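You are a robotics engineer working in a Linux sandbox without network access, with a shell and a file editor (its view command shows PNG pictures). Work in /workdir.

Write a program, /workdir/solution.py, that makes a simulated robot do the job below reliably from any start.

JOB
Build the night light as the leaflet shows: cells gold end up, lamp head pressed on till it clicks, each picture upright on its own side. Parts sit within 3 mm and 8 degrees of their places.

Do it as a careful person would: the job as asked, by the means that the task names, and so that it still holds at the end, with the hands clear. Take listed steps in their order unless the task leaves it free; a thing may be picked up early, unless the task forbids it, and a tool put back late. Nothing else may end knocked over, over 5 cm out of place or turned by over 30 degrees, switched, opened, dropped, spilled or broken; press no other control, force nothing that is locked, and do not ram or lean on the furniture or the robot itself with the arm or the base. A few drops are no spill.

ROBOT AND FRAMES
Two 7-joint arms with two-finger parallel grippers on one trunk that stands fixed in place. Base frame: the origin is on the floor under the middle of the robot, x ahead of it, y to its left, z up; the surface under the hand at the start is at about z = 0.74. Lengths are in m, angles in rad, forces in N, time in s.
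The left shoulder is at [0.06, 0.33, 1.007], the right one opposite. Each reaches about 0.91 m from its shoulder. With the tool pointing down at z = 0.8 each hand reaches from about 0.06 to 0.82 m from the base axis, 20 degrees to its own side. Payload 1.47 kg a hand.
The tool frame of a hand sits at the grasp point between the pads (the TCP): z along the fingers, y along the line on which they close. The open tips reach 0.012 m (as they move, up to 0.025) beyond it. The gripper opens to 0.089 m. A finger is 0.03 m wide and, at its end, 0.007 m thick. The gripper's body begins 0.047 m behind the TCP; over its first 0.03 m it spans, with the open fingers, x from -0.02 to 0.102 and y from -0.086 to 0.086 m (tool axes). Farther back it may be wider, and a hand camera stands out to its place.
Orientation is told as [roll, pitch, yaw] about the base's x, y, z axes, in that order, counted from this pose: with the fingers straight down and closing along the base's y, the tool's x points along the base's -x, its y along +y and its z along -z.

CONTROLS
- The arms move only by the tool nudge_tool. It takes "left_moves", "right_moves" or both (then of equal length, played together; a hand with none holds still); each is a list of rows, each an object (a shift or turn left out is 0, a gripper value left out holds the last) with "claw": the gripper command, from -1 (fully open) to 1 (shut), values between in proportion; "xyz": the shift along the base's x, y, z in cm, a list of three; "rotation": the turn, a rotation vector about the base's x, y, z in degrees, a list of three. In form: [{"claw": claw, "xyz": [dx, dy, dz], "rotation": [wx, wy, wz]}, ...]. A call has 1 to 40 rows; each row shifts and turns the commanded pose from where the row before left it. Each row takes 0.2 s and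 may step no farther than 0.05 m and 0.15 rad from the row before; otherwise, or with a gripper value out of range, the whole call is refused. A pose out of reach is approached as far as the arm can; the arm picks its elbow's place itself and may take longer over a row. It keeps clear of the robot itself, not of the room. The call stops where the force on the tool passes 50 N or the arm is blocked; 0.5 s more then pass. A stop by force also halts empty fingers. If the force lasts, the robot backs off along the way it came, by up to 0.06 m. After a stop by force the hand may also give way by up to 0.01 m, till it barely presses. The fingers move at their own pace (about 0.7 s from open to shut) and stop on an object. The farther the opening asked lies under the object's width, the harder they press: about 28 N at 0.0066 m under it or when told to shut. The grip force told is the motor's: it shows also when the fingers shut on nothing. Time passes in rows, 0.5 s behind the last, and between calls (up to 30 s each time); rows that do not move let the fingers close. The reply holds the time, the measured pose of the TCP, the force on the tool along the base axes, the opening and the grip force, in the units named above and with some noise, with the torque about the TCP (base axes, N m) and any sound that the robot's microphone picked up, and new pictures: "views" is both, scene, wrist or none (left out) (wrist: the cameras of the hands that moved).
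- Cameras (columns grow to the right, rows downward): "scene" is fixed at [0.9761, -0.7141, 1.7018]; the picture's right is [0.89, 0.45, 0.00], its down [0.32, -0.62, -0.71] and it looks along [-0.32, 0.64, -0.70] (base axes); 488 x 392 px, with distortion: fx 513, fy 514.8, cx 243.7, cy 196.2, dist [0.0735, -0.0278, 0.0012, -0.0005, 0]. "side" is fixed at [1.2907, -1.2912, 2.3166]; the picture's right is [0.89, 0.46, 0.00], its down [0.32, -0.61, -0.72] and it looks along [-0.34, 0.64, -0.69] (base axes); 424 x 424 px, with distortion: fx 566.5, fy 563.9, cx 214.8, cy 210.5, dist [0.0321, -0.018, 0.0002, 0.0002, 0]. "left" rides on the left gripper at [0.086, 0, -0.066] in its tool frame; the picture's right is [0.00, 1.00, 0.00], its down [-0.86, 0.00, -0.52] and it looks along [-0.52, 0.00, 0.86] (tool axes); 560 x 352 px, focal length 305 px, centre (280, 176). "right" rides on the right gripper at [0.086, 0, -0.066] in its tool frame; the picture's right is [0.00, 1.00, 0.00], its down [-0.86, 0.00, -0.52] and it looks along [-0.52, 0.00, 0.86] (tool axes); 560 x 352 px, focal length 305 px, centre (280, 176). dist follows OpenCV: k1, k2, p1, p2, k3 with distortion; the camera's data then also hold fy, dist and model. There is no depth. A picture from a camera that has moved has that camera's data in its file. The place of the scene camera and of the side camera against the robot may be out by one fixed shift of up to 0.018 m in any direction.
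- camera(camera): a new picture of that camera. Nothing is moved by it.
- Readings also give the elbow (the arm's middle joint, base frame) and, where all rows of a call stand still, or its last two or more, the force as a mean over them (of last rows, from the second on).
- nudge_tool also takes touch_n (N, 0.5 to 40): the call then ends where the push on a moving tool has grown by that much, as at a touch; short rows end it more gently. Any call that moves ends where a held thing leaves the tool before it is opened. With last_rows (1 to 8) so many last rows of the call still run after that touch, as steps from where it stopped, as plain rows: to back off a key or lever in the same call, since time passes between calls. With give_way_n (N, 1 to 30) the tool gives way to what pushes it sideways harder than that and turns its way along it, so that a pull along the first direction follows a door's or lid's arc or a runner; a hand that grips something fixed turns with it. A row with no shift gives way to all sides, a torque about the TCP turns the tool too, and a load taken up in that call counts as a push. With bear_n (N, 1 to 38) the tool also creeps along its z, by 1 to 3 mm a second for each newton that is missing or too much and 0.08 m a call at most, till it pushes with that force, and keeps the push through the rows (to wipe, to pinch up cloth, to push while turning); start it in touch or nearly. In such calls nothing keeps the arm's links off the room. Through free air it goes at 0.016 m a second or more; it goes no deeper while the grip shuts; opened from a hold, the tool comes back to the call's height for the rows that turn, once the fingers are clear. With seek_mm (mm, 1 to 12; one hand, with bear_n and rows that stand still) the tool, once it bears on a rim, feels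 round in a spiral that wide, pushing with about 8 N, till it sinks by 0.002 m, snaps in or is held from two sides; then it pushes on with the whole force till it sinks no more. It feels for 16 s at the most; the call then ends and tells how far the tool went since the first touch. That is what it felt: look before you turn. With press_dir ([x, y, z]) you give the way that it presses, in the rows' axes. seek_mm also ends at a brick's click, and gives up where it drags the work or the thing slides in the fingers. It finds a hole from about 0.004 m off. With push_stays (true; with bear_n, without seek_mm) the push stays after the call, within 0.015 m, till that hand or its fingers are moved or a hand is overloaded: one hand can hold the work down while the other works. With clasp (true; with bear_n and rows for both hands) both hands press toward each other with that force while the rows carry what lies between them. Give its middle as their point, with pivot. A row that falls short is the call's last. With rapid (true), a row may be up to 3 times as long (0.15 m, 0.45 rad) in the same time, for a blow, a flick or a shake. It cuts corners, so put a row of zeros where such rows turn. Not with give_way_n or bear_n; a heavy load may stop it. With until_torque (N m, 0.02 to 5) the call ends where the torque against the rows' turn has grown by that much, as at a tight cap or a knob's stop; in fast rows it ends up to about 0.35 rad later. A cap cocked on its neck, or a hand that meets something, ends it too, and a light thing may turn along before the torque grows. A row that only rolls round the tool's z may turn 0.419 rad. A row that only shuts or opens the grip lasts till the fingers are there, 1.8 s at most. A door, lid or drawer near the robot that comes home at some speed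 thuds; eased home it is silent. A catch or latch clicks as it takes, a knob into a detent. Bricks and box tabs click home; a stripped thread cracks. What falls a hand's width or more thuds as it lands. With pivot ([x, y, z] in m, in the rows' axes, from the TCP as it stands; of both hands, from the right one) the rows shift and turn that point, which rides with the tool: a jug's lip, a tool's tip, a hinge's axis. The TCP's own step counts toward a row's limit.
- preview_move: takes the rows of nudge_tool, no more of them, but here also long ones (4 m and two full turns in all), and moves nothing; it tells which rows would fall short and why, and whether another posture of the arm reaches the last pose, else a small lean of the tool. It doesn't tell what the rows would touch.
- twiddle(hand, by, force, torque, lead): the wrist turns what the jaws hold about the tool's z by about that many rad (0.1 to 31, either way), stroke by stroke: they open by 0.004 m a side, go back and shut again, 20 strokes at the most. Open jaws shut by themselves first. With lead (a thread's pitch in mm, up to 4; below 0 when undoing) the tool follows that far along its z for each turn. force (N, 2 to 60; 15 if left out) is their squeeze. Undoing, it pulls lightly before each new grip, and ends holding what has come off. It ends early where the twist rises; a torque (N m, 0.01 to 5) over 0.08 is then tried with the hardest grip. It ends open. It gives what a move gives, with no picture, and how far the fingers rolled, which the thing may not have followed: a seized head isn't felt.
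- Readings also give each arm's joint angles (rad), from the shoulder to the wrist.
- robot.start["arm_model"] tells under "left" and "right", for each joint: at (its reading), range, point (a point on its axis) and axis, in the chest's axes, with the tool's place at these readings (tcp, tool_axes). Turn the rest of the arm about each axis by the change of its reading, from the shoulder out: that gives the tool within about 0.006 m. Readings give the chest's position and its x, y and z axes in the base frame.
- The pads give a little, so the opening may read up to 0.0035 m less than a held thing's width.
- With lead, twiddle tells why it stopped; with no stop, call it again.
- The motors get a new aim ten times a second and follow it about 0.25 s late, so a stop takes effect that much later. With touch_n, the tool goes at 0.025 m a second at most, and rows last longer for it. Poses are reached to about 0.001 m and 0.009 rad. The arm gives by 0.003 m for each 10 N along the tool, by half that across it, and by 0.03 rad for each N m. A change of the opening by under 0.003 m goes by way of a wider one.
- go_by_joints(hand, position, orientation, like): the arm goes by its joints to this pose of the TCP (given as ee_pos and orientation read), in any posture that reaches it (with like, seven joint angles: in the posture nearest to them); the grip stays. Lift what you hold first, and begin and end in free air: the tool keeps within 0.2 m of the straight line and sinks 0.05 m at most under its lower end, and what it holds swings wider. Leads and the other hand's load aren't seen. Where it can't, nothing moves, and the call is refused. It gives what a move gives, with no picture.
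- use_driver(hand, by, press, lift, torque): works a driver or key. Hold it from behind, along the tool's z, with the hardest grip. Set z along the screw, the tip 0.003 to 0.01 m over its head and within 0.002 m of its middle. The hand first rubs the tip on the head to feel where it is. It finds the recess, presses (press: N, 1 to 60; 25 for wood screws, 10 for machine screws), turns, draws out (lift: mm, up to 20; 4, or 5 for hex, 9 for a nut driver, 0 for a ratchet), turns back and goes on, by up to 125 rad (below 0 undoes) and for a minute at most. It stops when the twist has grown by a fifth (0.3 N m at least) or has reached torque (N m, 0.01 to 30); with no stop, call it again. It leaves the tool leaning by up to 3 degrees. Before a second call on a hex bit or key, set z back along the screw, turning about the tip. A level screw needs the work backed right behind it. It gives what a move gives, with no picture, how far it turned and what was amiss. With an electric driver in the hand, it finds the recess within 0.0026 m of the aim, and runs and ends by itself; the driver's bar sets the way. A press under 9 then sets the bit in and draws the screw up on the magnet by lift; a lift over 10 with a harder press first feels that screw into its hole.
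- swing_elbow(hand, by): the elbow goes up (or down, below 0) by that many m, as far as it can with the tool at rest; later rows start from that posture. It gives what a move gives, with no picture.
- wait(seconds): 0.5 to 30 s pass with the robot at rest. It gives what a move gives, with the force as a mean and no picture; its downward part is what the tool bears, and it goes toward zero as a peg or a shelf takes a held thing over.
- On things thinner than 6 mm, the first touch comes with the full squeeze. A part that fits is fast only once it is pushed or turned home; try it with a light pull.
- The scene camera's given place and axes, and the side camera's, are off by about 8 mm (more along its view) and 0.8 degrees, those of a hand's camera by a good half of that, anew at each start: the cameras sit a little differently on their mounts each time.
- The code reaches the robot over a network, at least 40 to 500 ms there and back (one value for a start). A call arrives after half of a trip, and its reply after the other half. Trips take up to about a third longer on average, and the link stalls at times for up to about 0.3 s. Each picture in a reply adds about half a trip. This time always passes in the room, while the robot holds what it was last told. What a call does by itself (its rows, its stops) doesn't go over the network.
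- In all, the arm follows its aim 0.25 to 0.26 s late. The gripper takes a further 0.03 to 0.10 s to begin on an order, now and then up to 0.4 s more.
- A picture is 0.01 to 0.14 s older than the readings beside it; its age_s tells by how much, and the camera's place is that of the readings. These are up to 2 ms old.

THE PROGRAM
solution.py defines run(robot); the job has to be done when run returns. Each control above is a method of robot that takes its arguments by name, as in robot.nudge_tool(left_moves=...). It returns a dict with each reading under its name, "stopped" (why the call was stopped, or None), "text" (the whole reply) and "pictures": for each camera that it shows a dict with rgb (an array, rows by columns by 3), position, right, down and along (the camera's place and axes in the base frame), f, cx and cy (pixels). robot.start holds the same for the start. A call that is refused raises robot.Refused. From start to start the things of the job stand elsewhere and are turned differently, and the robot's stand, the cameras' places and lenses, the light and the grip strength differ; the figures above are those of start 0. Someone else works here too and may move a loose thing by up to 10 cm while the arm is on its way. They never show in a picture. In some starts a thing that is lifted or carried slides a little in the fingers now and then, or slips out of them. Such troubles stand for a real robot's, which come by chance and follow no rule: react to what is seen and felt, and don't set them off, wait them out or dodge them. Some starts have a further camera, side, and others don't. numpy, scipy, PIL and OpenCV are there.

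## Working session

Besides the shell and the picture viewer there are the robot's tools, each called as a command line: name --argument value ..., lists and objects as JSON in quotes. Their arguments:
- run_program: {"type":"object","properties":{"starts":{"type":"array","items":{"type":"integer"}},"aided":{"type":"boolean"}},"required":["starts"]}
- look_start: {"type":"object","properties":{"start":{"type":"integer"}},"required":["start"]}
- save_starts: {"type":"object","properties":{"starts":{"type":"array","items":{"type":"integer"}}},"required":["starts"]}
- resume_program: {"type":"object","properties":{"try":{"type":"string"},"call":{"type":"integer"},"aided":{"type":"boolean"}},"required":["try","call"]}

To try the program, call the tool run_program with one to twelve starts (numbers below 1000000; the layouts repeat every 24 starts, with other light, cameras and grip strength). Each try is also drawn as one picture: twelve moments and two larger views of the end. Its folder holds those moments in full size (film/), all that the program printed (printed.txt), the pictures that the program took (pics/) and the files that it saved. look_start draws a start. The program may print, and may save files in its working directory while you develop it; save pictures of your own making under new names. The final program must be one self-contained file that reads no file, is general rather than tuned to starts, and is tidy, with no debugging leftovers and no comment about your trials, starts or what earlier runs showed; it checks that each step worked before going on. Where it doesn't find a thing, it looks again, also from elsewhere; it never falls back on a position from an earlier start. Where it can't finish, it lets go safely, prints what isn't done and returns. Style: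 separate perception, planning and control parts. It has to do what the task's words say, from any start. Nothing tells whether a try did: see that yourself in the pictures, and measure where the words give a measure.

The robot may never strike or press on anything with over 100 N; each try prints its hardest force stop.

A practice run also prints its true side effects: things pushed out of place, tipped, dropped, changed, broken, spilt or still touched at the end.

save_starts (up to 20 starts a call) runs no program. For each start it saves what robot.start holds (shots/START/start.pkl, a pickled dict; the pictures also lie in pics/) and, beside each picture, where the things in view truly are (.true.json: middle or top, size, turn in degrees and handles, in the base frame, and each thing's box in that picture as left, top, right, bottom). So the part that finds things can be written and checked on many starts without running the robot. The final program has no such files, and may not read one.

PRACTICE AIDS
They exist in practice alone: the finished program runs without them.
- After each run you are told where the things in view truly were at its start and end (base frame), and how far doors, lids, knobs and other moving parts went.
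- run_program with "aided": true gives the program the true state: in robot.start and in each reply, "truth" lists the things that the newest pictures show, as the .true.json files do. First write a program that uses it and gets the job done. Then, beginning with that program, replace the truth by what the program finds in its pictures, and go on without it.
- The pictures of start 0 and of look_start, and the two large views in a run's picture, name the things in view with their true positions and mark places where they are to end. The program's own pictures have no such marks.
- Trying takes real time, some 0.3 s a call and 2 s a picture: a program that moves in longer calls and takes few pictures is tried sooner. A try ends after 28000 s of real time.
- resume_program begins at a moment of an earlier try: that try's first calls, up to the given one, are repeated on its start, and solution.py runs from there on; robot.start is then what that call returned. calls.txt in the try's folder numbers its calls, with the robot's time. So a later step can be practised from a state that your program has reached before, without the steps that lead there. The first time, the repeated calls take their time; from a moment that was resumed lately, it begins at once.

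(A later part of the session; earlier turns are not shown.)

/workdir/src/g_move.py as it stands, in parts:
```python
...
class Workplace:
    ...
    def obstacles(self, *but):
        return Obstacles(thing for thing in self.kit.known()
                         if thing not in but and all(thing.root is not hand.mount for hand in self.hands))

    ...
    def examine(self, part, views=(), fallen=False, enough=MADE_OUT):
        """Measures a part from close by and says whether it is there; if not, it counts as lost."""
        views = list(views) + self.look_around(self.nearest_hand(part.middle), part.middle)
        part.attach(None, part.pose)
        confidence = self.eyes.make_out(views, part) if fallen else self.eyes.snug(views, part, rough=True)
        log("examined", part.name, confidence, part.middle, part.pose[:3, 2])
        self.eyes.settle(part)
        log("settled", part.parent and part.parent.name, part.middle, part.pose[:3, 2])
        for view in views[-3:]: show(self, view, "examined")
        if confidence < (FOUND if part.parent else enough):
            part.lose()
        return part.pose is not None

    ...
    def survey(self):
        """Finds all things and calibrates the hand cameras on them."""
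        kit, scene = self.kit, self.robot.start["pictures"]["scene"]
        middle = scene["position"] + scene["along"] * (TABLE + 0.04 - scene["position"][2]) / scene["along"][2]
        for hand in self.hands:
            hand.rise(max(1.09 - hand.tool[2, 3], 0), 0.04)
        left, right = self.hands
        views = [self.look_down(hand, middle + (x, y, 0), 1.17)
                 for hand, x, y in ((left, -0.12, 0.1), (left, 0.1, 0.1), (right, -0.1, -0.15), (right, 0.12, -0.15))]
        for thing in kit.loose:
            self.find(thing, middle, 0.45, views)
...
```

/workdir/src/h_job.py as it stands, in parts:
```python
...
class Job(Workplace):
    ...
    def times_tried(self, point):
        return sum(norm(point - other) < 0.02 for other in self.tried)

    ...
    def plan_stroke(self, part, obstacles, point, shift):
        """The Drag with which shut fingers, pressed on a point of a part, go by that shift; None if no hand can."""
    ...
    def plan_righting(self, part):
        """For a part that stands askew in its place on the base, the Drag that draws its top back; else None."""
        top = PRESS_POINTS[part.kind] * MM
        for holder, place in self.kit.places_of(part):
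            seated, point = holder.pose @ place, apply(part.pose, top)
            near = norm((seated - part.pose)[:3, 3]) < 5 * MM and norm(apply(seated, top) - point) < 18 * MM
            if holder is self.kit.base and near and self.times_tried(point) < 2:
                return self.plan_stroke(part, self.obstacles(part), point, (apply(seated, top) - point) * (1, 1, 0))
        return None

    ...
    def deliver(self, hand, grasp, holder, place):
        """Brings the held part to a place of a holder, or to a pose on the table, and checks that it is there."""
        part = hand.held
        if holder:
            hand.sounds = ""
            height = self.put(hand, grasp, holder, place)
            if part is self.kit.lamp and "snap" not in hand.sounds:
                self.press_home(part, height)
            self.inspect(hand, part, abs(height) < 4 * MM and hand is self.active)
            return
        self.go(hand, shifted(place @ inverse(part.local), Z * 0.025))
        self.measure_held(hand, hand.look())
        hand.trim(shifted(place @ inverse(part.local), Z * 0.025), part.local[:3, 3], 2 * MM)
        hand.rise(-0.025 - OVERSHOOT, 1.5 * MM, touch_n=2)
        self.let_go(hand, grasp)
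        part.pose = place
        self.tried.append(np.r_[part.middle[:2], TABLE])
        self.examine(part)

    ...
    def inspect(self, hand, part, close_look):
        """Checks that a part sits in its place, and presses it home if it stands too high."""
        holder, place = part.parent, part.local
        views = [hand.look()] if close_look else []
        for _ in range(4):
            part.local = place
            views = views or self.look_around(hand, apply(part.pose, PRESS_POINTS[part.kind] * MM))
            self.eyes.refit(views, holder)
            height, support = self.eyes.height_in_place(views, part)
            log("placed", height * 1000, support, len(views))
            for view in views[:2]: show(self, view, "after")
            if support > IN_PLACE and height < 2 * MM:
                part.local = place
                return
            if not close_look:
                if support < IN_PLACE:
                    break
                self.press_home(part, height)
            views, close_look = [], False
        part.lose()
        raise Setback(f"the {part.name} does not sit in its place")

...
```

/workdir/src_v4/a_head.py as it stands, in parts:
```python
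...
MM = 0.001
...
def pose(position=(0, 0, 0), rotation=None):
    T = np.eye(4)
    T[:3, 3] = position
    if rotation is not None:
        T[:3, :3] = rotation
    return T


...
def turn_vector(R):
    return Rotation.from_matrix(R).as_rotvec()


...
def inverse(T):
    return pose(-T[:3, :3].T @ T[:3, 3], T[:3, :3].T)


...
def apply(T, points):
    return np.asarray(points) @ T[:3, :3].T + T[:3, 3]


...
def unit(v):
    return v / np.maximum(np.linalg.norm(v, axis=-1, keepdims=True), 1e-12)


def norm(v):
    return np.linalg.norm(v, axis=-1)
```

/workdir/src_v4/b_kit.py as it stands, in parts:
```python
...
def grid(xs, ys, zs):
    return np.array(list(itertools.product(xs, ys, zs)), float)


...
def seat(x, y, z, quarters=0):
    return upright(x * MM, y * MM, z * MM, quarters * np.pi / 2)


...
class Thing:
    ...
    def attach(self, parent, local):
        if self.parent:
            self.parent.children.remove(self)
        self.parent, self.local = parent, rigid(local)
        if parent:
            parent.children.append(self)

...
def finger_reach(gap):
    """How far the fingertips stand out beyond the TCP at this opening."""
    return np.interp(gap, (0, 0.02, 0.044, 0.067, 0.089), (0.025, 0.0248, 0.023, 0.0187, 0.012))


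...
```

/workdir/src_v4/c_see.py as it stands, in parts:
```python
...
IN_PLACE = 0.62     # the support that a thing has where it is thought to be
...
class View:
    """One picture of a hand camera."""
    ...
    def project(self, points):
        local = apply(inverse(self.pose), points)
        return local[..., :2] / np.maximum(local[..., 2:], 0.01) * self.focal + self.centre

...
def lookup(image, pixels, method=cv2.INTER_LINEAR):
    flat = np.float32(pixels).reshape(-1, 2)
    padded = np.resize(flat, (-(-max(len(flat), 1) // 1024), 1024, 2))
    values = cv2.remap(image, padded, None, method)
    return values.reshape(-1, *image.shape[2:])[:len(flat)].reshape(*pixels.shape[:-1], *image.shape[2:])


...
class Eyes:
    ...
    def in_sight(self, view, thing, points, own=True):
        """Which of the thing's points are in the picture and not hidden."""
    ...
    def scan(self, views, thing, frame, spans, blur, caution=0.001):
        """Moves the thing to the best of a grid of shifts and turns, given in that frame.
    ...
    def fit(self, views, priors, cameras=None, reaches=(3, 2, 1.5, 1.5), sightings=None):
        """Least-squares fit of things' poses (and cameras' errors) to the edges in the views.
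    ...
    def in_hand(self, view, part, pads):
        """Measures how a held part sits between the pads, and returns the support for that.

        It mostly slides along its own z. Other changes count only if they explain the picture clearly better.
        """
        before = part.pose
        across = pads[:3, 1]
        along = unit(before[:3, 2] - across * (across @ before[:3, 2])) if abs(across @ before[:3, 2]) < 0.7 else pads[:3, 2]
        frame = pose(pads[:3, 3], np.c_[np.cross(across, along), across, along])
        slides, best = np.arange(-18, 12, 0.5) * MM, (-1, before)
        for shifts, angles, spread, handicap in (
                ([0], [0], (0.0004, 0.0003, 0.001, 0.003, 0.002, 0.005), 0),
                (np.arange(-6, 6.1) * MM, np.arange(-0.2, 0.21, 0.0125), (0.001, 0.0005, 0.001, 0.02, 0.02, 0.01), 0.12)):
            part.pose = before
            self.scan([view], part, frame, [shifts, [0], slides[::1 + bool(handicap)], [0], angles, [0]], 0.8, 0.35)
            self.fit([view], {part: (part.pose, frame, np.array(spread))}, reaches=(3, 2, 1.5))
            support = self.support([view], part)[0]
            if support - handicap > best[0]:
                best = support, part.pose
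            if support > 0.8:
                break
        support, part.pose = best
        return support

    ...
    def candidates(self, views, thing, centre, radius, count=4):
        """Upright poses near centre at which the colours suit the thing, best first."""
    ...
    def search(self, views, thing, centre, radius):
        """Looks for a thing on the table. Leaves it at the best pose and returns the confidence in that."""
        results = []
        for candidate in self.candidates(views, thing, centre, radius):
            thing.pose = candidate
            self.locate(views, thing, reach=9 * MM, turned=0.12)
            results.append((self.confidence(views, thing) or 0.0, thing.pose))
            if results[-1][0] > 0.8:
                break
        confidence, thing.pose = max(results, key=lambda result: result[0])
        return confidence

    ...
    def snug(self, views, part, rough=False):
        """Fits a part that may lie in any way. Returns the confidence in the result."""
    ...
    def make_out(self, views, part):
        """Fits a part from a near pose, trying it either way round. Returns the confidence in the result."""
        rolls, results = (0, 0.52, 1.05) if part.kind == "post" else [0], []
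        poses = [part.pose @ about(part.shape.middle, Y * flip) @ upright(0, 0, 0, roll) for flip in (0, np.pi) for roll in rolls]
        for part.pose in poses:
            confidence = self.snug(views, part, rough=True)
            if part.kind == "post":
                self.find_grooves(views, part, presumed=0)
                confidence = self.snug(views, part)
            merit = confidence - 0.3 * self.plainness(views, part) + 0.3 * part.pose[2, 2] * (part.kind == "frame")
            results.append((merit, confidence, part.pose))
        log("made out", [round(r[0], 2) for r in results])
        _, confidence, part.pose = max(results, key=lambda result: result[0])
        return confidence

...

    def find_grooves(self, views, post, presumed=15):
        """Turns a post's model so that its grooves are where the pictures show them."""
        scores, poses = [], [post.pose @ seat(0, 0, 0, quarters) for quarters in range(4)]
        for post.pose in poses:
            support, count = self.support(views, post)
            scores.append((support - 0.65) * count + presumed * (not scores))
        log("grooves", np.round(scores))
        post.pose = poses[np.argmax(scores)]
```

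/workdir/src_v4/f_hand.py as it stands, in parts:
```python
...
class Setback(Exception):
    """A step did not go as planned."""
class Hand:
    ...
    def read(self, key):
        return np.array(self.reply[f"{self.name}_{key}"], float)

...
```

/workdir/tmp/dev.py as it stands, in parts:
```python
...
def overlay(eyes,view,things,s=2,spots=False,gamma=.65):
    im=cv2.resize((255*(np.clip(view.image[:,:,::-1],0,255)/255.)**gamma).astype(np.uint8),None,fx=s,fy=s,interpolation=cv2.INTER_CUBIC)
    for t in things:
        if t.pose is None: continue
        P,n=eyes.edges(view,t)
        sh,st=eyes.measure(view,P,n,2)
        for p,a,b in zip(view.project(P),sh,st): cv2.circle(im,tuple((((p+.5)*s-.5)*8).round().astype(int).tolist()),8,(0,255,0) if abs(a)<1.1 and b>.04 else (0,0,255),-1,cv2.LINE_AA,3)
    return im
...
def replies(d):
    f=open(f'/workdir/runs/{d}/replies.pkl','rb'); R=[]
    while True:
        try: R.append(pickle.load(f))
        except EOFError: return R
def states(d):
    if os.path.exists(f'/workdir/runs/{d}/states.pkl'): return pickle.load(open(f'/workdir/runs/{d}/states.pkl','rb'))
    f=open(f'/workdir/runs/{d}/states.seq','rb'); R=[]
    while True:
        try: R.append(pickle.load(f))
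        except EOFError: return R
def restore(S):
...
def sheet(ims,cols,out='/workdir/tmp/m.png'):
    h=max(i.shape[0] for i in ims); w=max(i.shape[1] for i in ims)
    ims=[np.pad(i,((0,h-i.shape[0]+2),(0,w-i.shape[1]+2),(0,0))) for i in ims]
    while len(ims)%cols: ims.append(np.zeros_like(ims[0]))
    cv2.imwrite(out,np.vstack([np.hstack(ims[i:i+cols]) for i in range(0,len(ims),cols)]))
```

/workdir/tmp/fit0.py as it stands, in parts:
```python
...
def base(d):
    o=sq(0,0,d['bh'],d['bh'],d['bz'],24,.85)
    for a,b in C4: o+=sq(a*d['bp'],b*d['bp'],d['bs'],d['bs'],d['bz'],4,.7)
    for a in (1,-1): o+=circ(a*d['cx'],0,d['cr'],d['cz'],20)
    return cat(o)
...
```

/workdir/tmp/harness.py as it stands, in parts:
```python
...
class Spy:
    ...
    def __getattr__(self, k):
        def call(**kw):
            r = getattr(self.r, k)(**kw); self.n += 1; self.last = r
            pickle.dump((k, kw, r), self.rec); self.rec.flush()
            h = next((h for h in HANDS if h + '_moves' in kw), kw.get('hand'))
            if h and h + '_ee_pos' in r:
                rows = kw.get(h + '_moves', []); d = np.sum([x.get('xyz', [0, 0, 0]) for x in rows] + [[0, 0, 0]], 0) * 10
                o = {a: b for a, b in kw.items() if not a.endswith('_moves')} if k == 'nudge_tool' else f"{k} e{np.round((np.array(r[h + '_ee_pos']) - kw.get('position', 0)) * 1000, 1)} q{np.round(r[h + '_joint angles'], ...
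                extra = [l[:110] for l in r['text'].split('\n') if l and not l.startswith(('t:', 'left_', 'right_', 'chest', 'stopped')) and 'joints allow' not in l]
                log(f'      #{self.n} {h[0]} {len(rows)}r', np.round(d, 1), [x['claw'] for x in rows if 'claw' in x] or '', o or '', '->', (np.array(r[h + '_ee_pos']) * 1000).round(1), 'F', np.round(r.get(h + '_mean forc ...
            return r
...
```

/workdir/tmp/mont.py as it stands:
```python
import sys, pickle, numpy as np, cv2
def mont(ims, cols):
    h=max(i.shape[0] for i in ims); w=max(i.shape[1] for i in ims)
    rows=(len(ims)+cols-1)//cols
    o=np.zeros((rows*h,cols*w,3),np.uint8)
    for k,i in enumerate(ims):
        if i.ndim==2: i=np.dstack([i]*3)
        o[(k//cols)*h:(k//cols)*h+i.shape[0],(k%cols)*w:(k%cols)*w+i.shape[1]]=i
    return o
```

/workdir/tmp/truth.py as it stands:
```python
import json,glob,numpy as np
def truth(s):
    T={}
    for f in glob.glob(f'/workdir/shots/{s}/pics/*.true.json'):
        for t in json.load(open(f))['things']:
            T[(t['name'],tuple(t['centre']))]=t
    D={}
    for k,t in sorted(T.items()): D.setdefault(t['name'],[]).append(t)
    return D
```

```bash
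cd /workdir && cat tmp/m4.py; python3 tmp/m4.py 2 runs/019_start140/o060*.jpg runs/019_start140/o061*.jpg runs/019_start140/o062*.jpg runs/019_start140/o063*.jpg; cp tmp/m.png tmp/m0.png; python3 tmp/m4.py 2 runs/019_start148/o072*.jpg runs/019_start148/o073*.jpg runs/019_start148/o080*.jpg runs/019_start148/o093*.jpg; grep -n "" runs/019_start140/log.txt | sed -n '/shown 60 held/,/shown 62 gone/p' | cut -c1-200
```

```text
import sys,cv2,numpy as np
fs=sys.argv[2:]; cols=int(sys.argv[1])
ims=[cv2.imread(f) for f in fs]
w=1800//cols
ims=[cv2.resize(i,(w,int(i.shape[0]*w/i.shape[1])),interpolation=cv2.INTER_AREA) for i in ims]
h=max(i.shape[0] for i in ims)
ims=[np.pad(i,((0,h-i.shape[0]),(0,0),(0,0))) for i in ims]
while len(ims)%cols: ims.append(np.zeros_like(ims[0]))
cv2.imwrite('/workdir/tmp/m.png',np.vstack([np.hstack(ims[i:i+cols]) for i in range(0,len(ims),cols)]))
553:   shown 60 held
554:      #281 r 4r [  0.   0. 140.]   -> [ 665.6 -292.4  958. ] F [-0.4  0.1 -0.6] g 0.0183  t 601.1 
555:      #282 r 0r [0 0 0]  go_by_joints e[0.8 0.4 0.3] q[ 0.48  0.75  0.03  0.99 -0.03  1.41  0.13] -> [645.4 -15.8 958.2] F [-0.2  0.6 -1. ] g 0.0183  t 602.8 
556:      #283 r 1r [-0.8 -0.4 -8.8]  {'touch_n': 8} -> [643.8 -16.9 949.1] F [-1.  0. -1.] g 0.0183  t 603.9 
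557:      #284 r 1r [0. 0. 0.]  {'views': 'wrist'} -> [643.8 -16.9 948.7] F [-0.1  0.1 -0.4] g 0.0183  t 604.8 
558:follow base [ 0.3311 -0.0864 -0.    ] 0.2535 0.7888 220
559:in hand [-8.68 -0.01  2.54] [ 0.14 11.4   1.3 ] (0.4315 161)
560:   shown 61 held
561:      #285 r 2r [ 3.3  1.7 -1.3]   -> [645.5 -15.3 947.7] F [ 0.4 -0.9 -1.4] g 0.0183  t 607.3 right hand out of reach, approached as far as the arm can: row 2 (row 2: the arm is stretched; short 
562:      #286 r 1r [ 1.1  0.1 -0.2]   -> [645.8 -15.4 948.4] F [ 0.6  0.4 -0.3] g 0.0183  t 608.2 right hand out of reach, approached as far as the arm can: row 1 (row 1: the arm is stretched; short 
563:      #287 r 1r [ 0.8  0.1 -0.5]   -> [644.6 -16.6 947.8] F [ 0.   0.2 -0.3] g 0.0183  t 609.1 
564:      #288 r 1r [ 1.3  0.7 -0.1]   -> [643.5 -16.5 947.2] F [-0.2 -0.5 -0.9] g 0.0183  t 610 
565:  aim [ 0.  0. 20.] [-0.04  0.44 19.72] [ 1.78 -3.64  0.16]
566:      #289 r 18r [  0.    0.  -25.7]  {'touch_n': 6} -> [642.8 -16.3 939.7] F [ 0.1  0.1 -0.3] g 0.0176 stopped in row 9 (right hand): the force on the tool changed by as muc t 612.6 
567:  down [-0.33  0.97 12.24] -0.3
568:  MISS
569:      #290 r 2r [0.  0.  7.8]   -> [643.3 -16.4 947.2] F [ 0.6  1.  -0.7] g 0.0176  t 613.7 
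570:      #291 r 1r [0. 0. 0.]  {'views': 'wrist'} -> [643.4 -16.4 947.4] F [ 0.3 -0.2 -0.7] g 0.0176  t 614.5 
571:follow base [-0.5712 -0.0982 -0.    ] 0.1027 0.596 200
572:   shown 62 gone
```

View /workdir/tmp/m0.png

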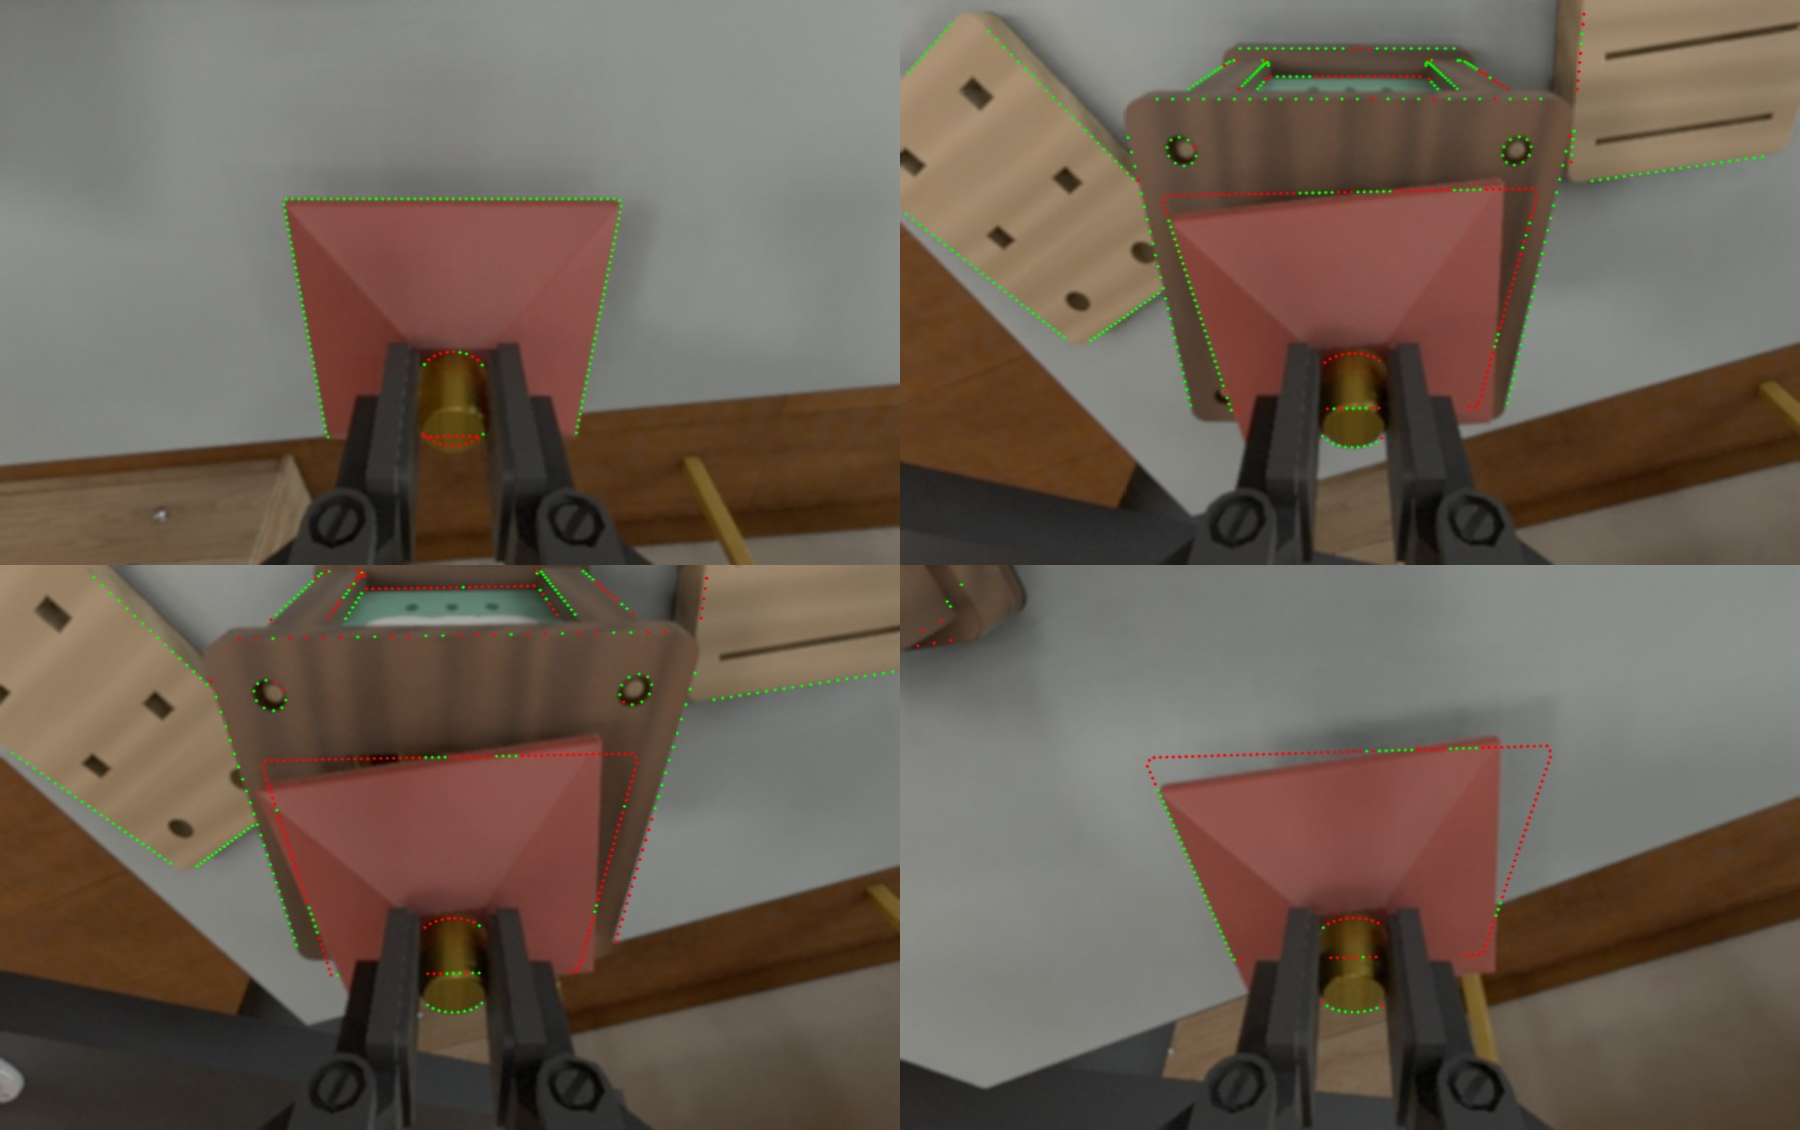

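View /workdir/tmp/m.png

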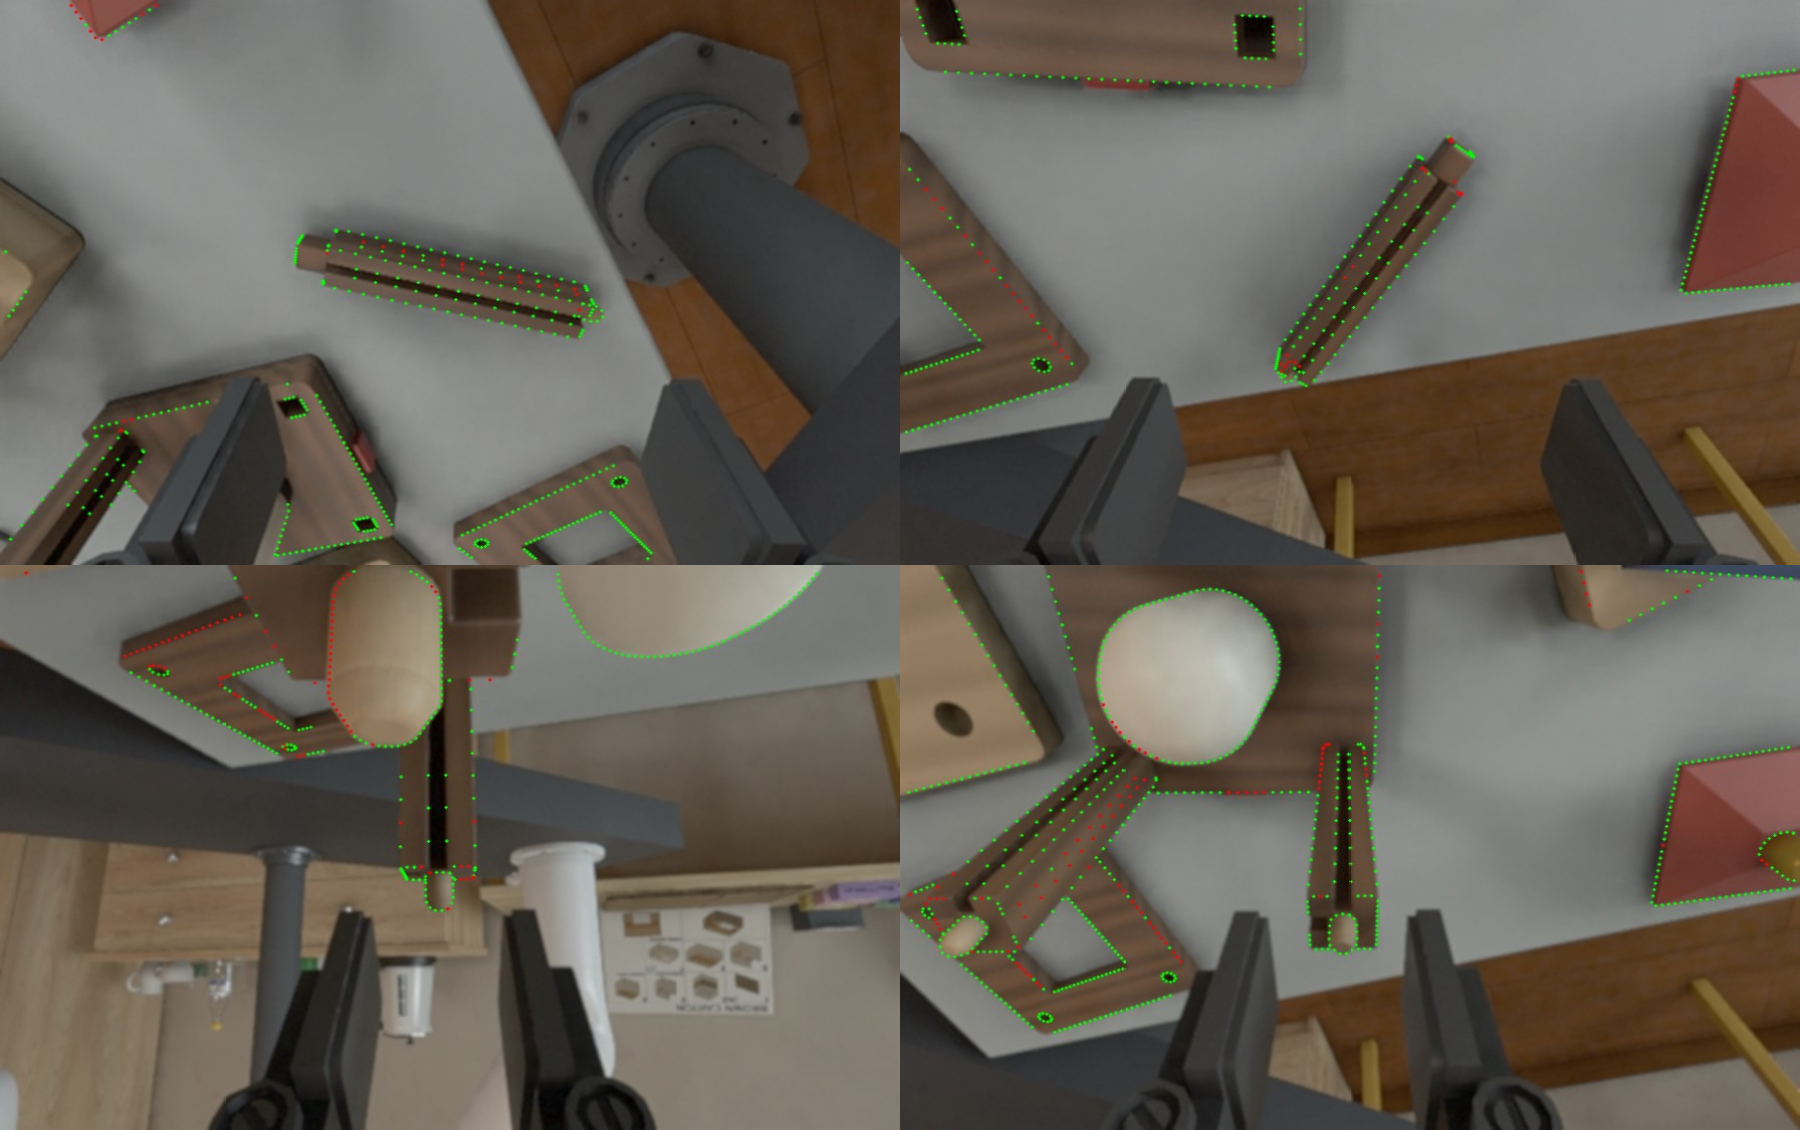

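```bash
cd /workdir && cat tmp/dev.py; cat tmp/pl.py | head -40; cat tmp/fall.py
```

```text
import sys,pickle,glob,re,time,os
sys.path.insert(0,'/workdir/tmp')
for f in sorted(glob.glob('/workdir/src/[a-f]_*.py')): exec(compile(open(f).read(),f,'exec'))
from truth import truth
from mont import mont
np.set_printoptions(precision=3,suppress=True,linewidth=170)
def overlay(eyes,view,things,s=2,spots=False,gamma=.65):
    im=cv2.resize((255*(np.clip(view.image[:,:,::-1],0,255)/255.)**gamma).astype(np.uint8),None,fx=s,fy=s,interpolation=cv2.INTER_CUBIC)
    for t in things:
        if t.pose is None: continue
        P,n=eyes.edges(view,t)
        sh,st=eyes.measure(view,P,n,2)
        for p,a,b in zip(view.project(P),sh,st): cv2.circle(im,tuple((((p+.5)*s-.5)*8).round().astype(int).tolist()),8,(0,255,0) if abs(a)<1.1 and b>.04 else (0,0,255),-1,cv2.LINE_AA,3)
    return im
def truth_poses(s):
    D=truth(s%24); o={}
    def T(t,off=(0,0,0)): return upright(t['centre'][0],t['centre'][1],TABLE,np.radians(t['yaw']))@pose(off)
    for k,n,off in (('base','night light base',(0,.002,0)),('frame','top frame',(0,0,0)),('roof','lantern roof',(0,0,0)),('lamp','lamp head',(0,0,0)),('leaflet','night light leaflet',(0,-.0965,0))):
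        if n in D: o[k]=T(D[n][0],off)
    o['rack']=T(D['cat panel'][0],(0,-.02,0))
    c=np.mean([t['centre'] for t in D['battery cell']],0) if 'battery cell' in D else None
    if c is not None: o['tray']=T({'centre':c,'yaw':D['battery cell'][0]['yaw']},(0,.055,0))
    return o
def cam_prior(first): return np.array([.004]*3+[.007]*3+([1e-5,1e-5,.004] if first else [.002,.002,.004]))
def load_survey(s):
    R=pickle.load(open('/workdir/tmp/surv_fit.pkl','rb'))[s]; D=pickle.load(open('/workdir/'+R['file'],'rb'))
    kit=Kit(); eyes=Eyes(kit); cams={h:Camera() for h in HANDS}
    for k,T in R['poses'].items(): getattr(kit,k).pose=T
    for h in HANDS: cams[h].error=R['cams'][h]; cams[h].calibrated=True
    return kit,eyes,[View(p,cams[h],.0888) for h,p in D['views']]
SURV=[0,3,7,9,12,13,15,17,19,20,23]
def crop(eyes,view,thing,r=.07,size=400,things=None,z=.02):
    c=apply(thing.pose,[0,0,z]); p=view.project(c); d=apply(inverse(view.pose),c)[2]; rp=r/d*view.focal; s=size/2/rp
    M=np.array([[s,0,size/2-s*p[0]],[0,s,size/2-s*p[1]]])
    im=cv2.warpAffine((255*(np.clip(view.image[:,:,::-1],0,255)/255.)**.65).astype(np.uint8),M,(size,size),flags=cv2.INTER_CUBIC)
    for t in ([thing] if things is None else things):
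        P,n=eyes.edges(view,t); sh,st=eyes.measure(view,P,n,2)
        for q,a,b in zip(view.project(P),sh,st): cv2.circle(im,tuple(((q*s+M[:,2])*8).round().astype(int).tolist()),8,(0,255,0) if abs(a)<1.1 and b>.04 else (0,0,255),-1,cv2.LINE_AA,3)
    return im
def replies(d):
    f=open(f'/workdir/runs/{d}/replies.pkl','rb'); R=[]
    while True:
        try: R.append(pickle.load(f))
        except EOFError: return R
def states(d):
    if os.path.exists(f'/workdir/runs/{d}/states.pkl'): return pickle.load(open(f'/workdir/runs/{d}/states.pkl','rb'))
    f=open(f'/workdir/runs/{d}/states.seq','rb'); R=[]
    while True:
        try: R.append(pickle.load(f))
        except EOFError: return R
def restore(S):
    kit=Kit(); eyes=Eyes(kit); cam=Camera(); cam.error=S['err'].copy(); cam.calibrated=True
    mount=Thing('hand',Shape(),S['tool']); held=None
    if S['things'][3][0]=='top frame': kit.things=kit.loose+kit.cells+kit.posts+list(kit.panels.values())
    for t,(name,T,p) in zip(kit.things,S['things']):
        t.attach(None,T); t.name=name
        if name.endswith(' panel'): t.shape=panel_shape(PANEL_COLOURS[name.split()[0]],PANEL_MOTIFS[name.split()[0]])
    for t,(name,T,p) in zip(kit.things,S['things']):
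        if p is not None and T is not None:
            P=mount if p=='hand' else kit.things[p]; t.attach(P,inverse(S['tool'] if p=='hand' else S['things'][p][1])@T)
            if p=='hand': held=t
    return kit,eyes,View(S['pic'],cam,S['gap']),held
def zoom(eyes,view,things,box,s=5,dots=True):
    x0,y0,x1,y1=box; M=np.array([[s,0,-s*x0],[0,s,-s*y0]],float)
    im=cv2.warpAffine((255*(np.clip(view.image[:,:,::-1],0,255)/255.)**.55).astype(np.uint8),M,((x1-x0)*s,(y1-y0)*s),flags=cv2.INTER_CUBIC)
    for t in things if dots else []:
        P,n=eyes.edges(view,t,False); sh,st=eyes.measure(view,P,n,2)
        for q,a,b in zip(view.project(P),sh,st): cv2.circle(im,tuple(((q*s+M[:,2])*8).round().astype(int).tolist()),12,(0,255,0) if abs(a)<1.1 and b>.04 else (0,0,255),-1,cv2.LINE_AA,3)
    return im
def sheet(ims,cols,out='/workdir/tmp/m.png'):
    h=max(i.shape[0] for i in ims); w=max(i.shape[1] for i in ims)
    ims=[np.pad(i,((0,h-i.shape[0]+2),(0,w-i.shape[1]+2),(0,0))) for i in ims]
    while len(ims)%cols: ims.append(np.zeros_like(ims[0]))
    cv2.imwrite(out,np.vstack([np.hstack(ims[i:i+cols]) for i in range(0,len(ims),cols)]))
"""planning on a saved job state: pl.py RUN STEP"""
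exec(open('/workdir/tmp/dev.py').read())
for f in sorted(glob.glob('/workdir/src/[g-h]_*.py')): exec(compile(open(f).read(),f,'exec'))
def log(*a): pass
def seq(p):
    f=open(p,'rb'); R=[]
    while True:
        try: R.append(pickle.load(f))
        except EOFError: return R
class Rb:
    def __init__(s,start): s.start=start
def load_job(d,J):
    start=pickle.load(open(f'/workdir/runs/{d}/replies.pkl','rb'))[2]; job=Job(Rb(start)); kit=job.kit; T=kit.things
    for t,(name,local,p,seen) in zip(T,J['things']):
        t.attach(None if p is None else T[p],local); t.name=name; t.last_seen=seen
        if name.endswith(' panel'): k=name.split()[0]; t.shape=panel_shape(PANEL_COLOURS[k],PANEL_MOTIFS[k]); kit.panels[k]=t
    job.area=J['area']; return job
def desc(m):
    if m is None: return None
    tool=m.part.pose@m.turned@m.grasp.local
    return f"{m.hand.name} grasp {np.degrees(tool_angles(m.grasp.local)).round()} at {(apply(m.grasp.local,Z*.012)*1000).round()} w{m.grasp.width} tool {np.degrees(tool_angles(tool)).round()} -> {m.holder and m.holder.name} {m.place[:3,3]} {m.place[:3,2]}"
if __name__=='__main__':
  for a in sys.argv[1:]:
    d,name=a.split(':'); JS=seq(f'/workdir/runs/{d}/jobs.seq')
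    i=[i for i,J in enumerate(JS) if any(t[1] is None and name in t[0] for t in J['things'])][0]
    k=[k for k,t in enumerate(JS[i]['things']) if t[1] is None][0]
    S=[S for S in states(d) if S['name']=='examined' and S['things'][k][1] is not None and S['things'][k][2] is None]
    S=[s for s in S if all(np.allclose(s['things'][k][1],x['things'][k][1]) for x in [s])]
    job=load_job(d,JS[i]); S0=[s for s in states(d) if s['name']=='lost' and s['things'][k][1] is None][0]
    SS=states(d); j=[n for n,s in enumerate(SS) if s['name']=='lost' and s['things'][k][1] is None][0]
    s=[s for s in SS[j:] if s['things'][k][1] is not None][0]
    for t,(n,P,p) in zip(job.kit.things,s['things']):
        if p is None and P is not None: t.attach(None,P)
    part=job.kit.things[k]; t0=time.time()
    print(d,part.name,part.middle,part.pose[:3,2]); print('   stop',desc(job.plan_stopover(part,(np.inf,None))[1]),'%.0fs'%(time.time()-t0))
    print('   fit ',[desc(job.plan_fitting(part,T)[1]) for h,T in job.kit.places_of(part) if h is job.kit.base],'%.0fs'%(time.time()-t0))
    if os.environ.get('WHY'):
        ob=job.obstacles(part); rows=[]
        for g in grasps_for(part.kind)+rescue_grasps_for(part.kind):
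            for h in job.hands:
exec(open('/workdir/tmp/dev.py').read())
def cases(d):
    """groups of 'lost' views: (kit, eyes, part, views, centre)"""
    SS=states(d); out=[]; i=0
    drops=[l for l in open(f'/workdir/runs/{d}/log.txt') if l.startswith('DROP')]
    while i<len(SS):
        if SS[i]['name']=='lost':
            j=i
            while j<len(SS) and SS[j]['name']=='lost': j+=1
            key=[k for k,t in enumerate(SS[i]['things']) if t[1] is None]
            if not out or out[-1][0]!=key or SS[i-1]['name'] not in('examined','lost'):
                # pose found later
                later=[S['things'][key[0]][1] for S in SS[j:] if S['name']=='pick' and S['things'][key[0]][1] is not None]
                out.append((key,SS[i:j],later[0] if later else None))
            i=j
        else: i+=1
    res=[]
    for key,G,later in out:
        kit,eyes,view,_=restore(G[0]); views=[restore(S)[2] for S in G]
        v=views[-1]; eye=v.pose; c=eye[:3,3]+eye[:3,2]*(TABLE-eye[2,3])/eye[2,2]
        res.append((kit,eyes,kit.things[key[0]],views,c,later))
    return res
```

```bash
cd /workdir && cat > tmp/t28.py <<'EOF'
exec(open('/workdir/tmp/dev.py').read())
def log(*a): pass
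def darkness(eyes,view,post):
    out=[]
    for k in range(4):
        T=post.pose@seat(0,0,0,k)
        P=apply(T,grid([9],(-5.5,-1,0,1,5.5),range(10,101,6))*MM)
        seen=eyes.in_sight(view,post,P).reshape(5,-1).all(0)
        px=view.project(P).reshape(5,-1,2)
        d=px[4]-px[0]; a=unit(np.gradient(px[2],axis=0)); width=np.abs(d[:,0]*a[:,1]-d[:,1]*a[:,0])
        g=np.log(lookup(view.image,px).sum(-1)+12)
        dark=np.minimum(g[0],g[4])-g[1:4].min(0)
        facing=T[:3,0]@unit(view.pose[:3,3]-post.middle)
        out.append((np.median(dark[seen]) if seen.sum()>3 else np.nan,np.median(width[seen]) if seen.sum()>3 else 0,facing))
    return out
rows=[]
for d in sys.argv[1:]:
    for i,S in enumerate(states(d)):
        if S['name'] not in('pick','after'): continue
        kit,eyes,view,held=restore(S)
        for p in kit.posts:
            if p.pose is None or p.parent not in(kit.tray,kit.base) or any(t.parent is kit.base for t in kit.panels.values()): continue
            for k,(dk,w,f) in enumerate(darkness(eyes,view,p)):
                if w>0: rows.append((k<2,dk,w,f))
R=np.array(rows)
for lo,hi in((0,3),(3,5),(5,8),(8,12),(12,99)):
  for flo,fhi in((0,.25),(.25,.5),(.5,1)):
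    m=(R[:,2]>=lo)&(R[:,2]<hi)&(R[:,3]>=flo)&(R[:,3]<fhi)
    g=R[m&(R[:,0]==1),1]; n=R[m&(R[:,0]==0),1]
    if len(g) and len(n): print(lo,hi,flo,len(g),np.percentile(g,[2,10,50,90]).round(2),len(n),np.percentile(n,[10,50,90,98]).round(2))
EOF
timeout 500 python3 tmp/t28.py 019_start137 019_start138 019_start139 019_start140 019_start141 019_start143 019_start144 019_start145 019_start146
```

```text
0 3 0 16 [-0.16 -0.15 -0.04  0.08] 18 [-0.13 -0.04 -0.01  0.  ]
3 5 0 9 [0.19 0.23 0.39 0.74] 1 [-0.03 -0.03 -0.03 -0.03]
3 5 0.25 1 [0.18 0.18 0.18 0.18] 5 [-0.09 -0.01  0.04  0.07]
5 8 0 5 [0.5  0.56 0.68 0.98] 1 [-0. -0. -0. -0.]
5 8 0.25 7 [0.26 0.43 0.87 1.09] 15 [-0.11 -0.07  0.    0.01]
8 12 0.25 18 [0.58 0.66 0.81 1.13] 11 [-0.07 -0.05  0.01  0.01]
8 12 0.5 4 [1.13 1.16 1.32 1.4 ] 14 [-0.12 -0.08 -0.04 -0.01]
12 99 0 5 [0.41 0.44 0.79 1.02] 4 [0.01 0.01 0.02 0.02]
12 99 0.25 86 [0.47 0.59 1.08 1.42] 43 [-0.17 -0.08  0.04  0.09]
12 99 0.5 54 [0.43 0.49 1.22 1.61] 41 [-0.16 -0.12 -0.05  0.03]
```

```bash
cd /workdir && python3 - <<'EOF'
p='src/c_see.py'; s=open(p).read()
i=s.index('    def find_grooves(')
s=s[:i]+'''    def stripe(self, view, post, quarters):
        """Above 0 if the view shows a groove's dark stripe down one face of a post, below 0 if it shows none."""
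        points = apply(post.pose @ seat(0, 0, 0, quarters), grid([9], (-5.5, -1, 0, 1, 5.5), range(10, 101, 6)) * MM)
        pixels = view.project(points).reshape(5, -1, 2)
        across, along = pixels[4] - pixels[0], unit(np.gradient(pixels[2], axis=0))
        width = np.abs(across[:, 0] * along[:, 1] - across[:, 1] * along[:, 0])
        seen = self.in_sight(view, post, points).reshape(5, -1).all(0) & (width > 4)
        light = np.log(lookup(view.image, pixels).sum(-1) + 12)[:, seen]
        darkness = np.minimum(light[0], light[4]) - light[1:4].min(0)
        return np.clip(np.median(darkness) - 0.18, -0.15, 0.3) if seen.sum() > 3 else 0.0

    def find_grooves(self, views, post):
        """Turns a post's model so that its grooves are where the pictures show them. Says whether it had to."""
        faces = np.array([sum(self.stripe(view, post, quarters) for view in views) for quarters in range(4)])
        quarters = np.argmax(faces + np.roll(faces, -1) + (0.05, 0, 0, 0))
        log("grooves", faces, quarters)
        post.pose = post.pose @ seat(0, 0, 0, quarters)
        return quarters > 0
'''
s=s.replace('self.find_grooves(views, part, presumed=0)','self.find_grooves(views, part)')
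old=s[s.index('        before = part.pose\n        across = pads'):s.index('        support, part.pose = best')]
new='''        before, across = part.pose, pads[:3, 1]
        along = before[:3, 2] if abs(across @ before[:3, 2]) < 0.7 else pads[:3, 2]
        along = unit(along - across * (across @ along))
        frame = pose(pads[:3, 3], np.c_[np.cross(across, along), across, along])
        slides, stay, best = np.arange(-18, 12, 0.5) * MM, [0], (-1, before)
        sliding = [stay, stay, slides, stay, stay, stay], (0.0004, 0.0003, 0.001, 0.003, 0.002, 0.005), 0
        rolling = ([stay, stay, slides[::2], stay, stay, np.arange(-0.5, 0.51, 0.02)],
                   (0.0006, 0.0004, 0.001, 0.005, 0.005, 0.02), 0.05)
        swinging = ([np.arange(-6, 6.1) * MM, stay, slides[::2], stay, np.arange(-0.2, 0.21, 0.0125), stay],
                    (0.001, 0.0005, 0.001, 0.02, 0.02, 0.01), 0.12)
        for spans, spread, handicap in [sliding] + [rolling] * (part.kind == "roof") + [swinging]:
            part.pose = before
            self.scan([view], part, frame, spans, 0.8, 0.35)
            self.fit([view], {part: (part.pose, frame, np.array(spread))}, reaches=(3, 2, 1.5))
            support = self.support([view], part)[0]
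            if support - handicap > best[0]:
                best = support, part.pose
            if support > 0.8:
                break
'''
s=s.replace(old,new)
old='''        results = []
        for candidate in self.candidates(views, thing, centre, radius):
'''
new='''        results = []
        for candidate in [thing.pose] * (thing.pose is not None) + self.candidates(views, thing, centre, radius):
'''
assert old in s; s=s.replace(old,new)
open(p,'w').write(s)

p='src/g_move.py'; s=open(p).read()
old='''        confidence = self.eyes.make_out(views, part) if fallen else self.eyes.snug(views, part, rough=True)
'''
new='''        confidence = self.eyes.make_out(views, part) if fallen else self.eyes.snug(views, part, rough=True)
        if part.kind == "post" and self.eyes.find_grooves(views, part):
            confidence = self.eyes.snug(views, part)
'''
assert old in s; s=s.replace(old,new); open(p,'w').write(s)

p='src/h_job.py'; s=open(p).read()
old='''            self.inspect(hand, part, abs(height) < 4 * MM and hand is self.active)
'''
new='''            self.inspect(hand, part, abs(height) < 4 * MM and hand is self.active and part.last_seen is None)
'''
assert old in s; s=s.replace(old,new)
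old='''            if support > IN_PLACE and height < 2 * MM:
'''
new='''            if part.kind == "post" and not close_look and self.eyes.find_grooves(views, part):
                part.attach(None, part.pose)
                raise Setback("the post's grooves face the wrong way")
            if support > IN_PLACE and height < 2 * MM:
'''
assert old in s; s=s.replace(old,new)
old='''            near = norm((seated - part.pose)[:3, 3]) < 5 * MM and norm(apply(seated, top) - point) < 18 * MM
            if holder is self.kit.base and near and self.times_tried(point) < 2:
                return self.plan_stroke(part, self.obstacles(part), point, (apply(seated, top) - point) * (1, 1, 0))
'''
new='''            shift = (apply(seated, top) - point) * (1, 1, 0)
            askew = norm((seated - part.pose)[:3, 3]) < 5 * MM and 2 * MM < norm(shift) < 18 * MM
            if holder is self.kit.base and askew and self.times_tried(point) < 2:
                return self.plan_stroke(part, self.obstacles(part), point, shift)
'''
assert old in s; s=s.replace(old,new)
open(p,'w').write(s)
EOF
cat > tmp/t29.py <<'EOF'
exec(open('/workdir/tmp/dev.py').read())
def log(*a): print('   ',*a)
SS=states('019_start148')
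for idx in ((49,50,51),(65,66,67),(71,72,73),(92,)):
    kit,eyes,_,_=restore(SS[idx[0]]); views=[restore(SS[i])[2] for i in idx]
    for p in kit.posts:
        if p.pose is not None: print(idx,p.middle,p.parent and p.parent.name); eyes.find_grooves(views,p)
SS=states('019_start140')
kit,eyes,view,held=restore(SS[59]); L=held.local
for i in (60,62):
    kit,eyes,view,held=restore(SS[i]); held.local=L; b=held.pose
    pads=SS[i]['tool']@pose(Z*(finger_reach(SS[i]['gap'])-12*MM))
    print(eyes.in_hand(view,held,pads),(inverse(b)@held.pose)[:3,3]*1000,np.degrees(turn_vector((inverse(b)@held.pose)[:3,:3])))
R=replies('019_start140'); kit,eyes,view,held=restore(SS[61]); views=[]
for n in range(292,304):
    k,kw,r=R[n]
    for h,p in (r.get('pictures') or {}).items():
        v=View(p,view.camera,r[h+'_finger_gap'],[held] if h=='right' else []); views.append(v); print(n,h,v.pose[:3,3])
held.parent.pose=pose((2,2,2))
for k in range(2,len(views)+1):
    b=kit.base.pose; print(k,eyes.confidence(views[:k],kit.base),eyes.support(views[:k],kit.base),[(c[:2,3]-b[:2,3]).round(3) for c in eyes.candidates(views[:k],kit.base,kit.base.middle,.16)],eyes.search(views[:k],kit.base,kit.base.middle,.16)); kit.base.pose=b
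sheet([overlay(eyes,v,[kit.base],1.5) for v in views],2)
EOF
python3 tmp/t29.py
```

```text
(49, 50, 51) [0.537 0.119 0.813] base
    grooves [ 0.3   0.3  -0.3  -0.15] 0
(49, 50, 51) [0.477 0.182 0.812] post holder
    grooves [-0.3   -0.3   -0.15  -0.132] 2
(49, 50, 51) [0.584 0.037 0.813] base
    grooves [0.6 0.3 0.  0. ] 0
(49, 50, 51) [0.495 0.153 0.768] None
    grooves [-0.15   0.886  0.     0.   ] 1
(65, 66, 67) [0.537 0.119 0.813] base
    grooves [ 0.3   0.3  -0.3  -0.15] 0
(65, 66, 67) [0.471 0.176 0.812] None
    grooves [ 0.6   0.6  -0.15 -0.15] 0
(65, 66, 67) [0.584 0.037 0.813] base
    grooves [ 0.9   0.3   0.   -0.15] 0
(65, 66, 67) [0.529 0.169 0.768] None
    grooves [-0.15  0.9   0.    0.  ] 1
(71, 72, 73) [0.537 0.119 0.813] base
    grooves [0. 0. 0. 0.] 0
(71, 72, 73) [0.471 0.176 0.812] None
    grooves [0. 0. 0. 0.] 0
(71, 72, 73) [0.584 0.037 0.813] base
    grooves [ 0.     0.3   -0.094  0.   ] 0
(71, 72, 73) [ 0.444 -0.087  0.749] None
    grooves [-0.15   0.9    0.012  0.   ] 1
(92,) [0.538 0.118 0.813] base
    grooves [0. 0. 0. 0.] 0
(92,) [ 0.503 -0.01   0.813] base
    grooves [0.3 0.  0.  0. ] 0
(92,) [0.584 0.037 0.813] base
    grooves [0. 0. 0. 0.] 0
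(92,) [0.456 0.071 0.813] base
    grooves [-0.15  0.3   0.    0.  ] 1
0.83958936 [-0.953 -0.073 -0.047] [-0.063  0.111  6.727]
0.6595879 [0.593 0.044 0.183] [-0.094  0.055  8.697]
293 right [ 0.642 -0.015  1.154]
295 right [0.563 0.066 1.153]
297 right [ 0.563 -0.094  1.154]
299 right [ 0.723 -0.094  1.154]
301 right [0.723 0.065 1.153]
303 right [ 0.643 -0.015  1.154]
2 0.5753001482524265 (np.float32(0.77771956), 235) [array([-0.032,  0.016]), array([-0.016,  0.02 ]), array([-0.032,  0.04 ]), array([-0.08 ,  0.032])] 0.5805737271467113
3 0.46395083842494933 (np.float32(0.7759213), 439) [array([-0.088, -0.036]), array([-0.104, -0.04 ]), array([-0.096, -0.024]), array([-0.08,  0.02])] 0.4675158495688469
4 0.4487766032392768 (np.float32(0.78732526), 624) [array([-0.144, -0.076]), array([-0.16 , -0.084]), array([-0.16, -0.06]), array([-0.156, -0.104])] 0.45753290746976927
5 0.44356297713002546 (np.float32(0.7972716), 670) [array([-0.148, -0.08 ]), array([-0.16, -0.06]), array([-0.156, -0.096]), array([-0.16 , -0.104])] 0.45062469808468175
6 0.4459384604496832 (np.float32(0.805404), 698) [array([-0.16, -0.06]), array([-0.14 , -0.092]), array([-0.152, -0.076]), array([-0.156, -0.104])] 0.4524934426782105
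```

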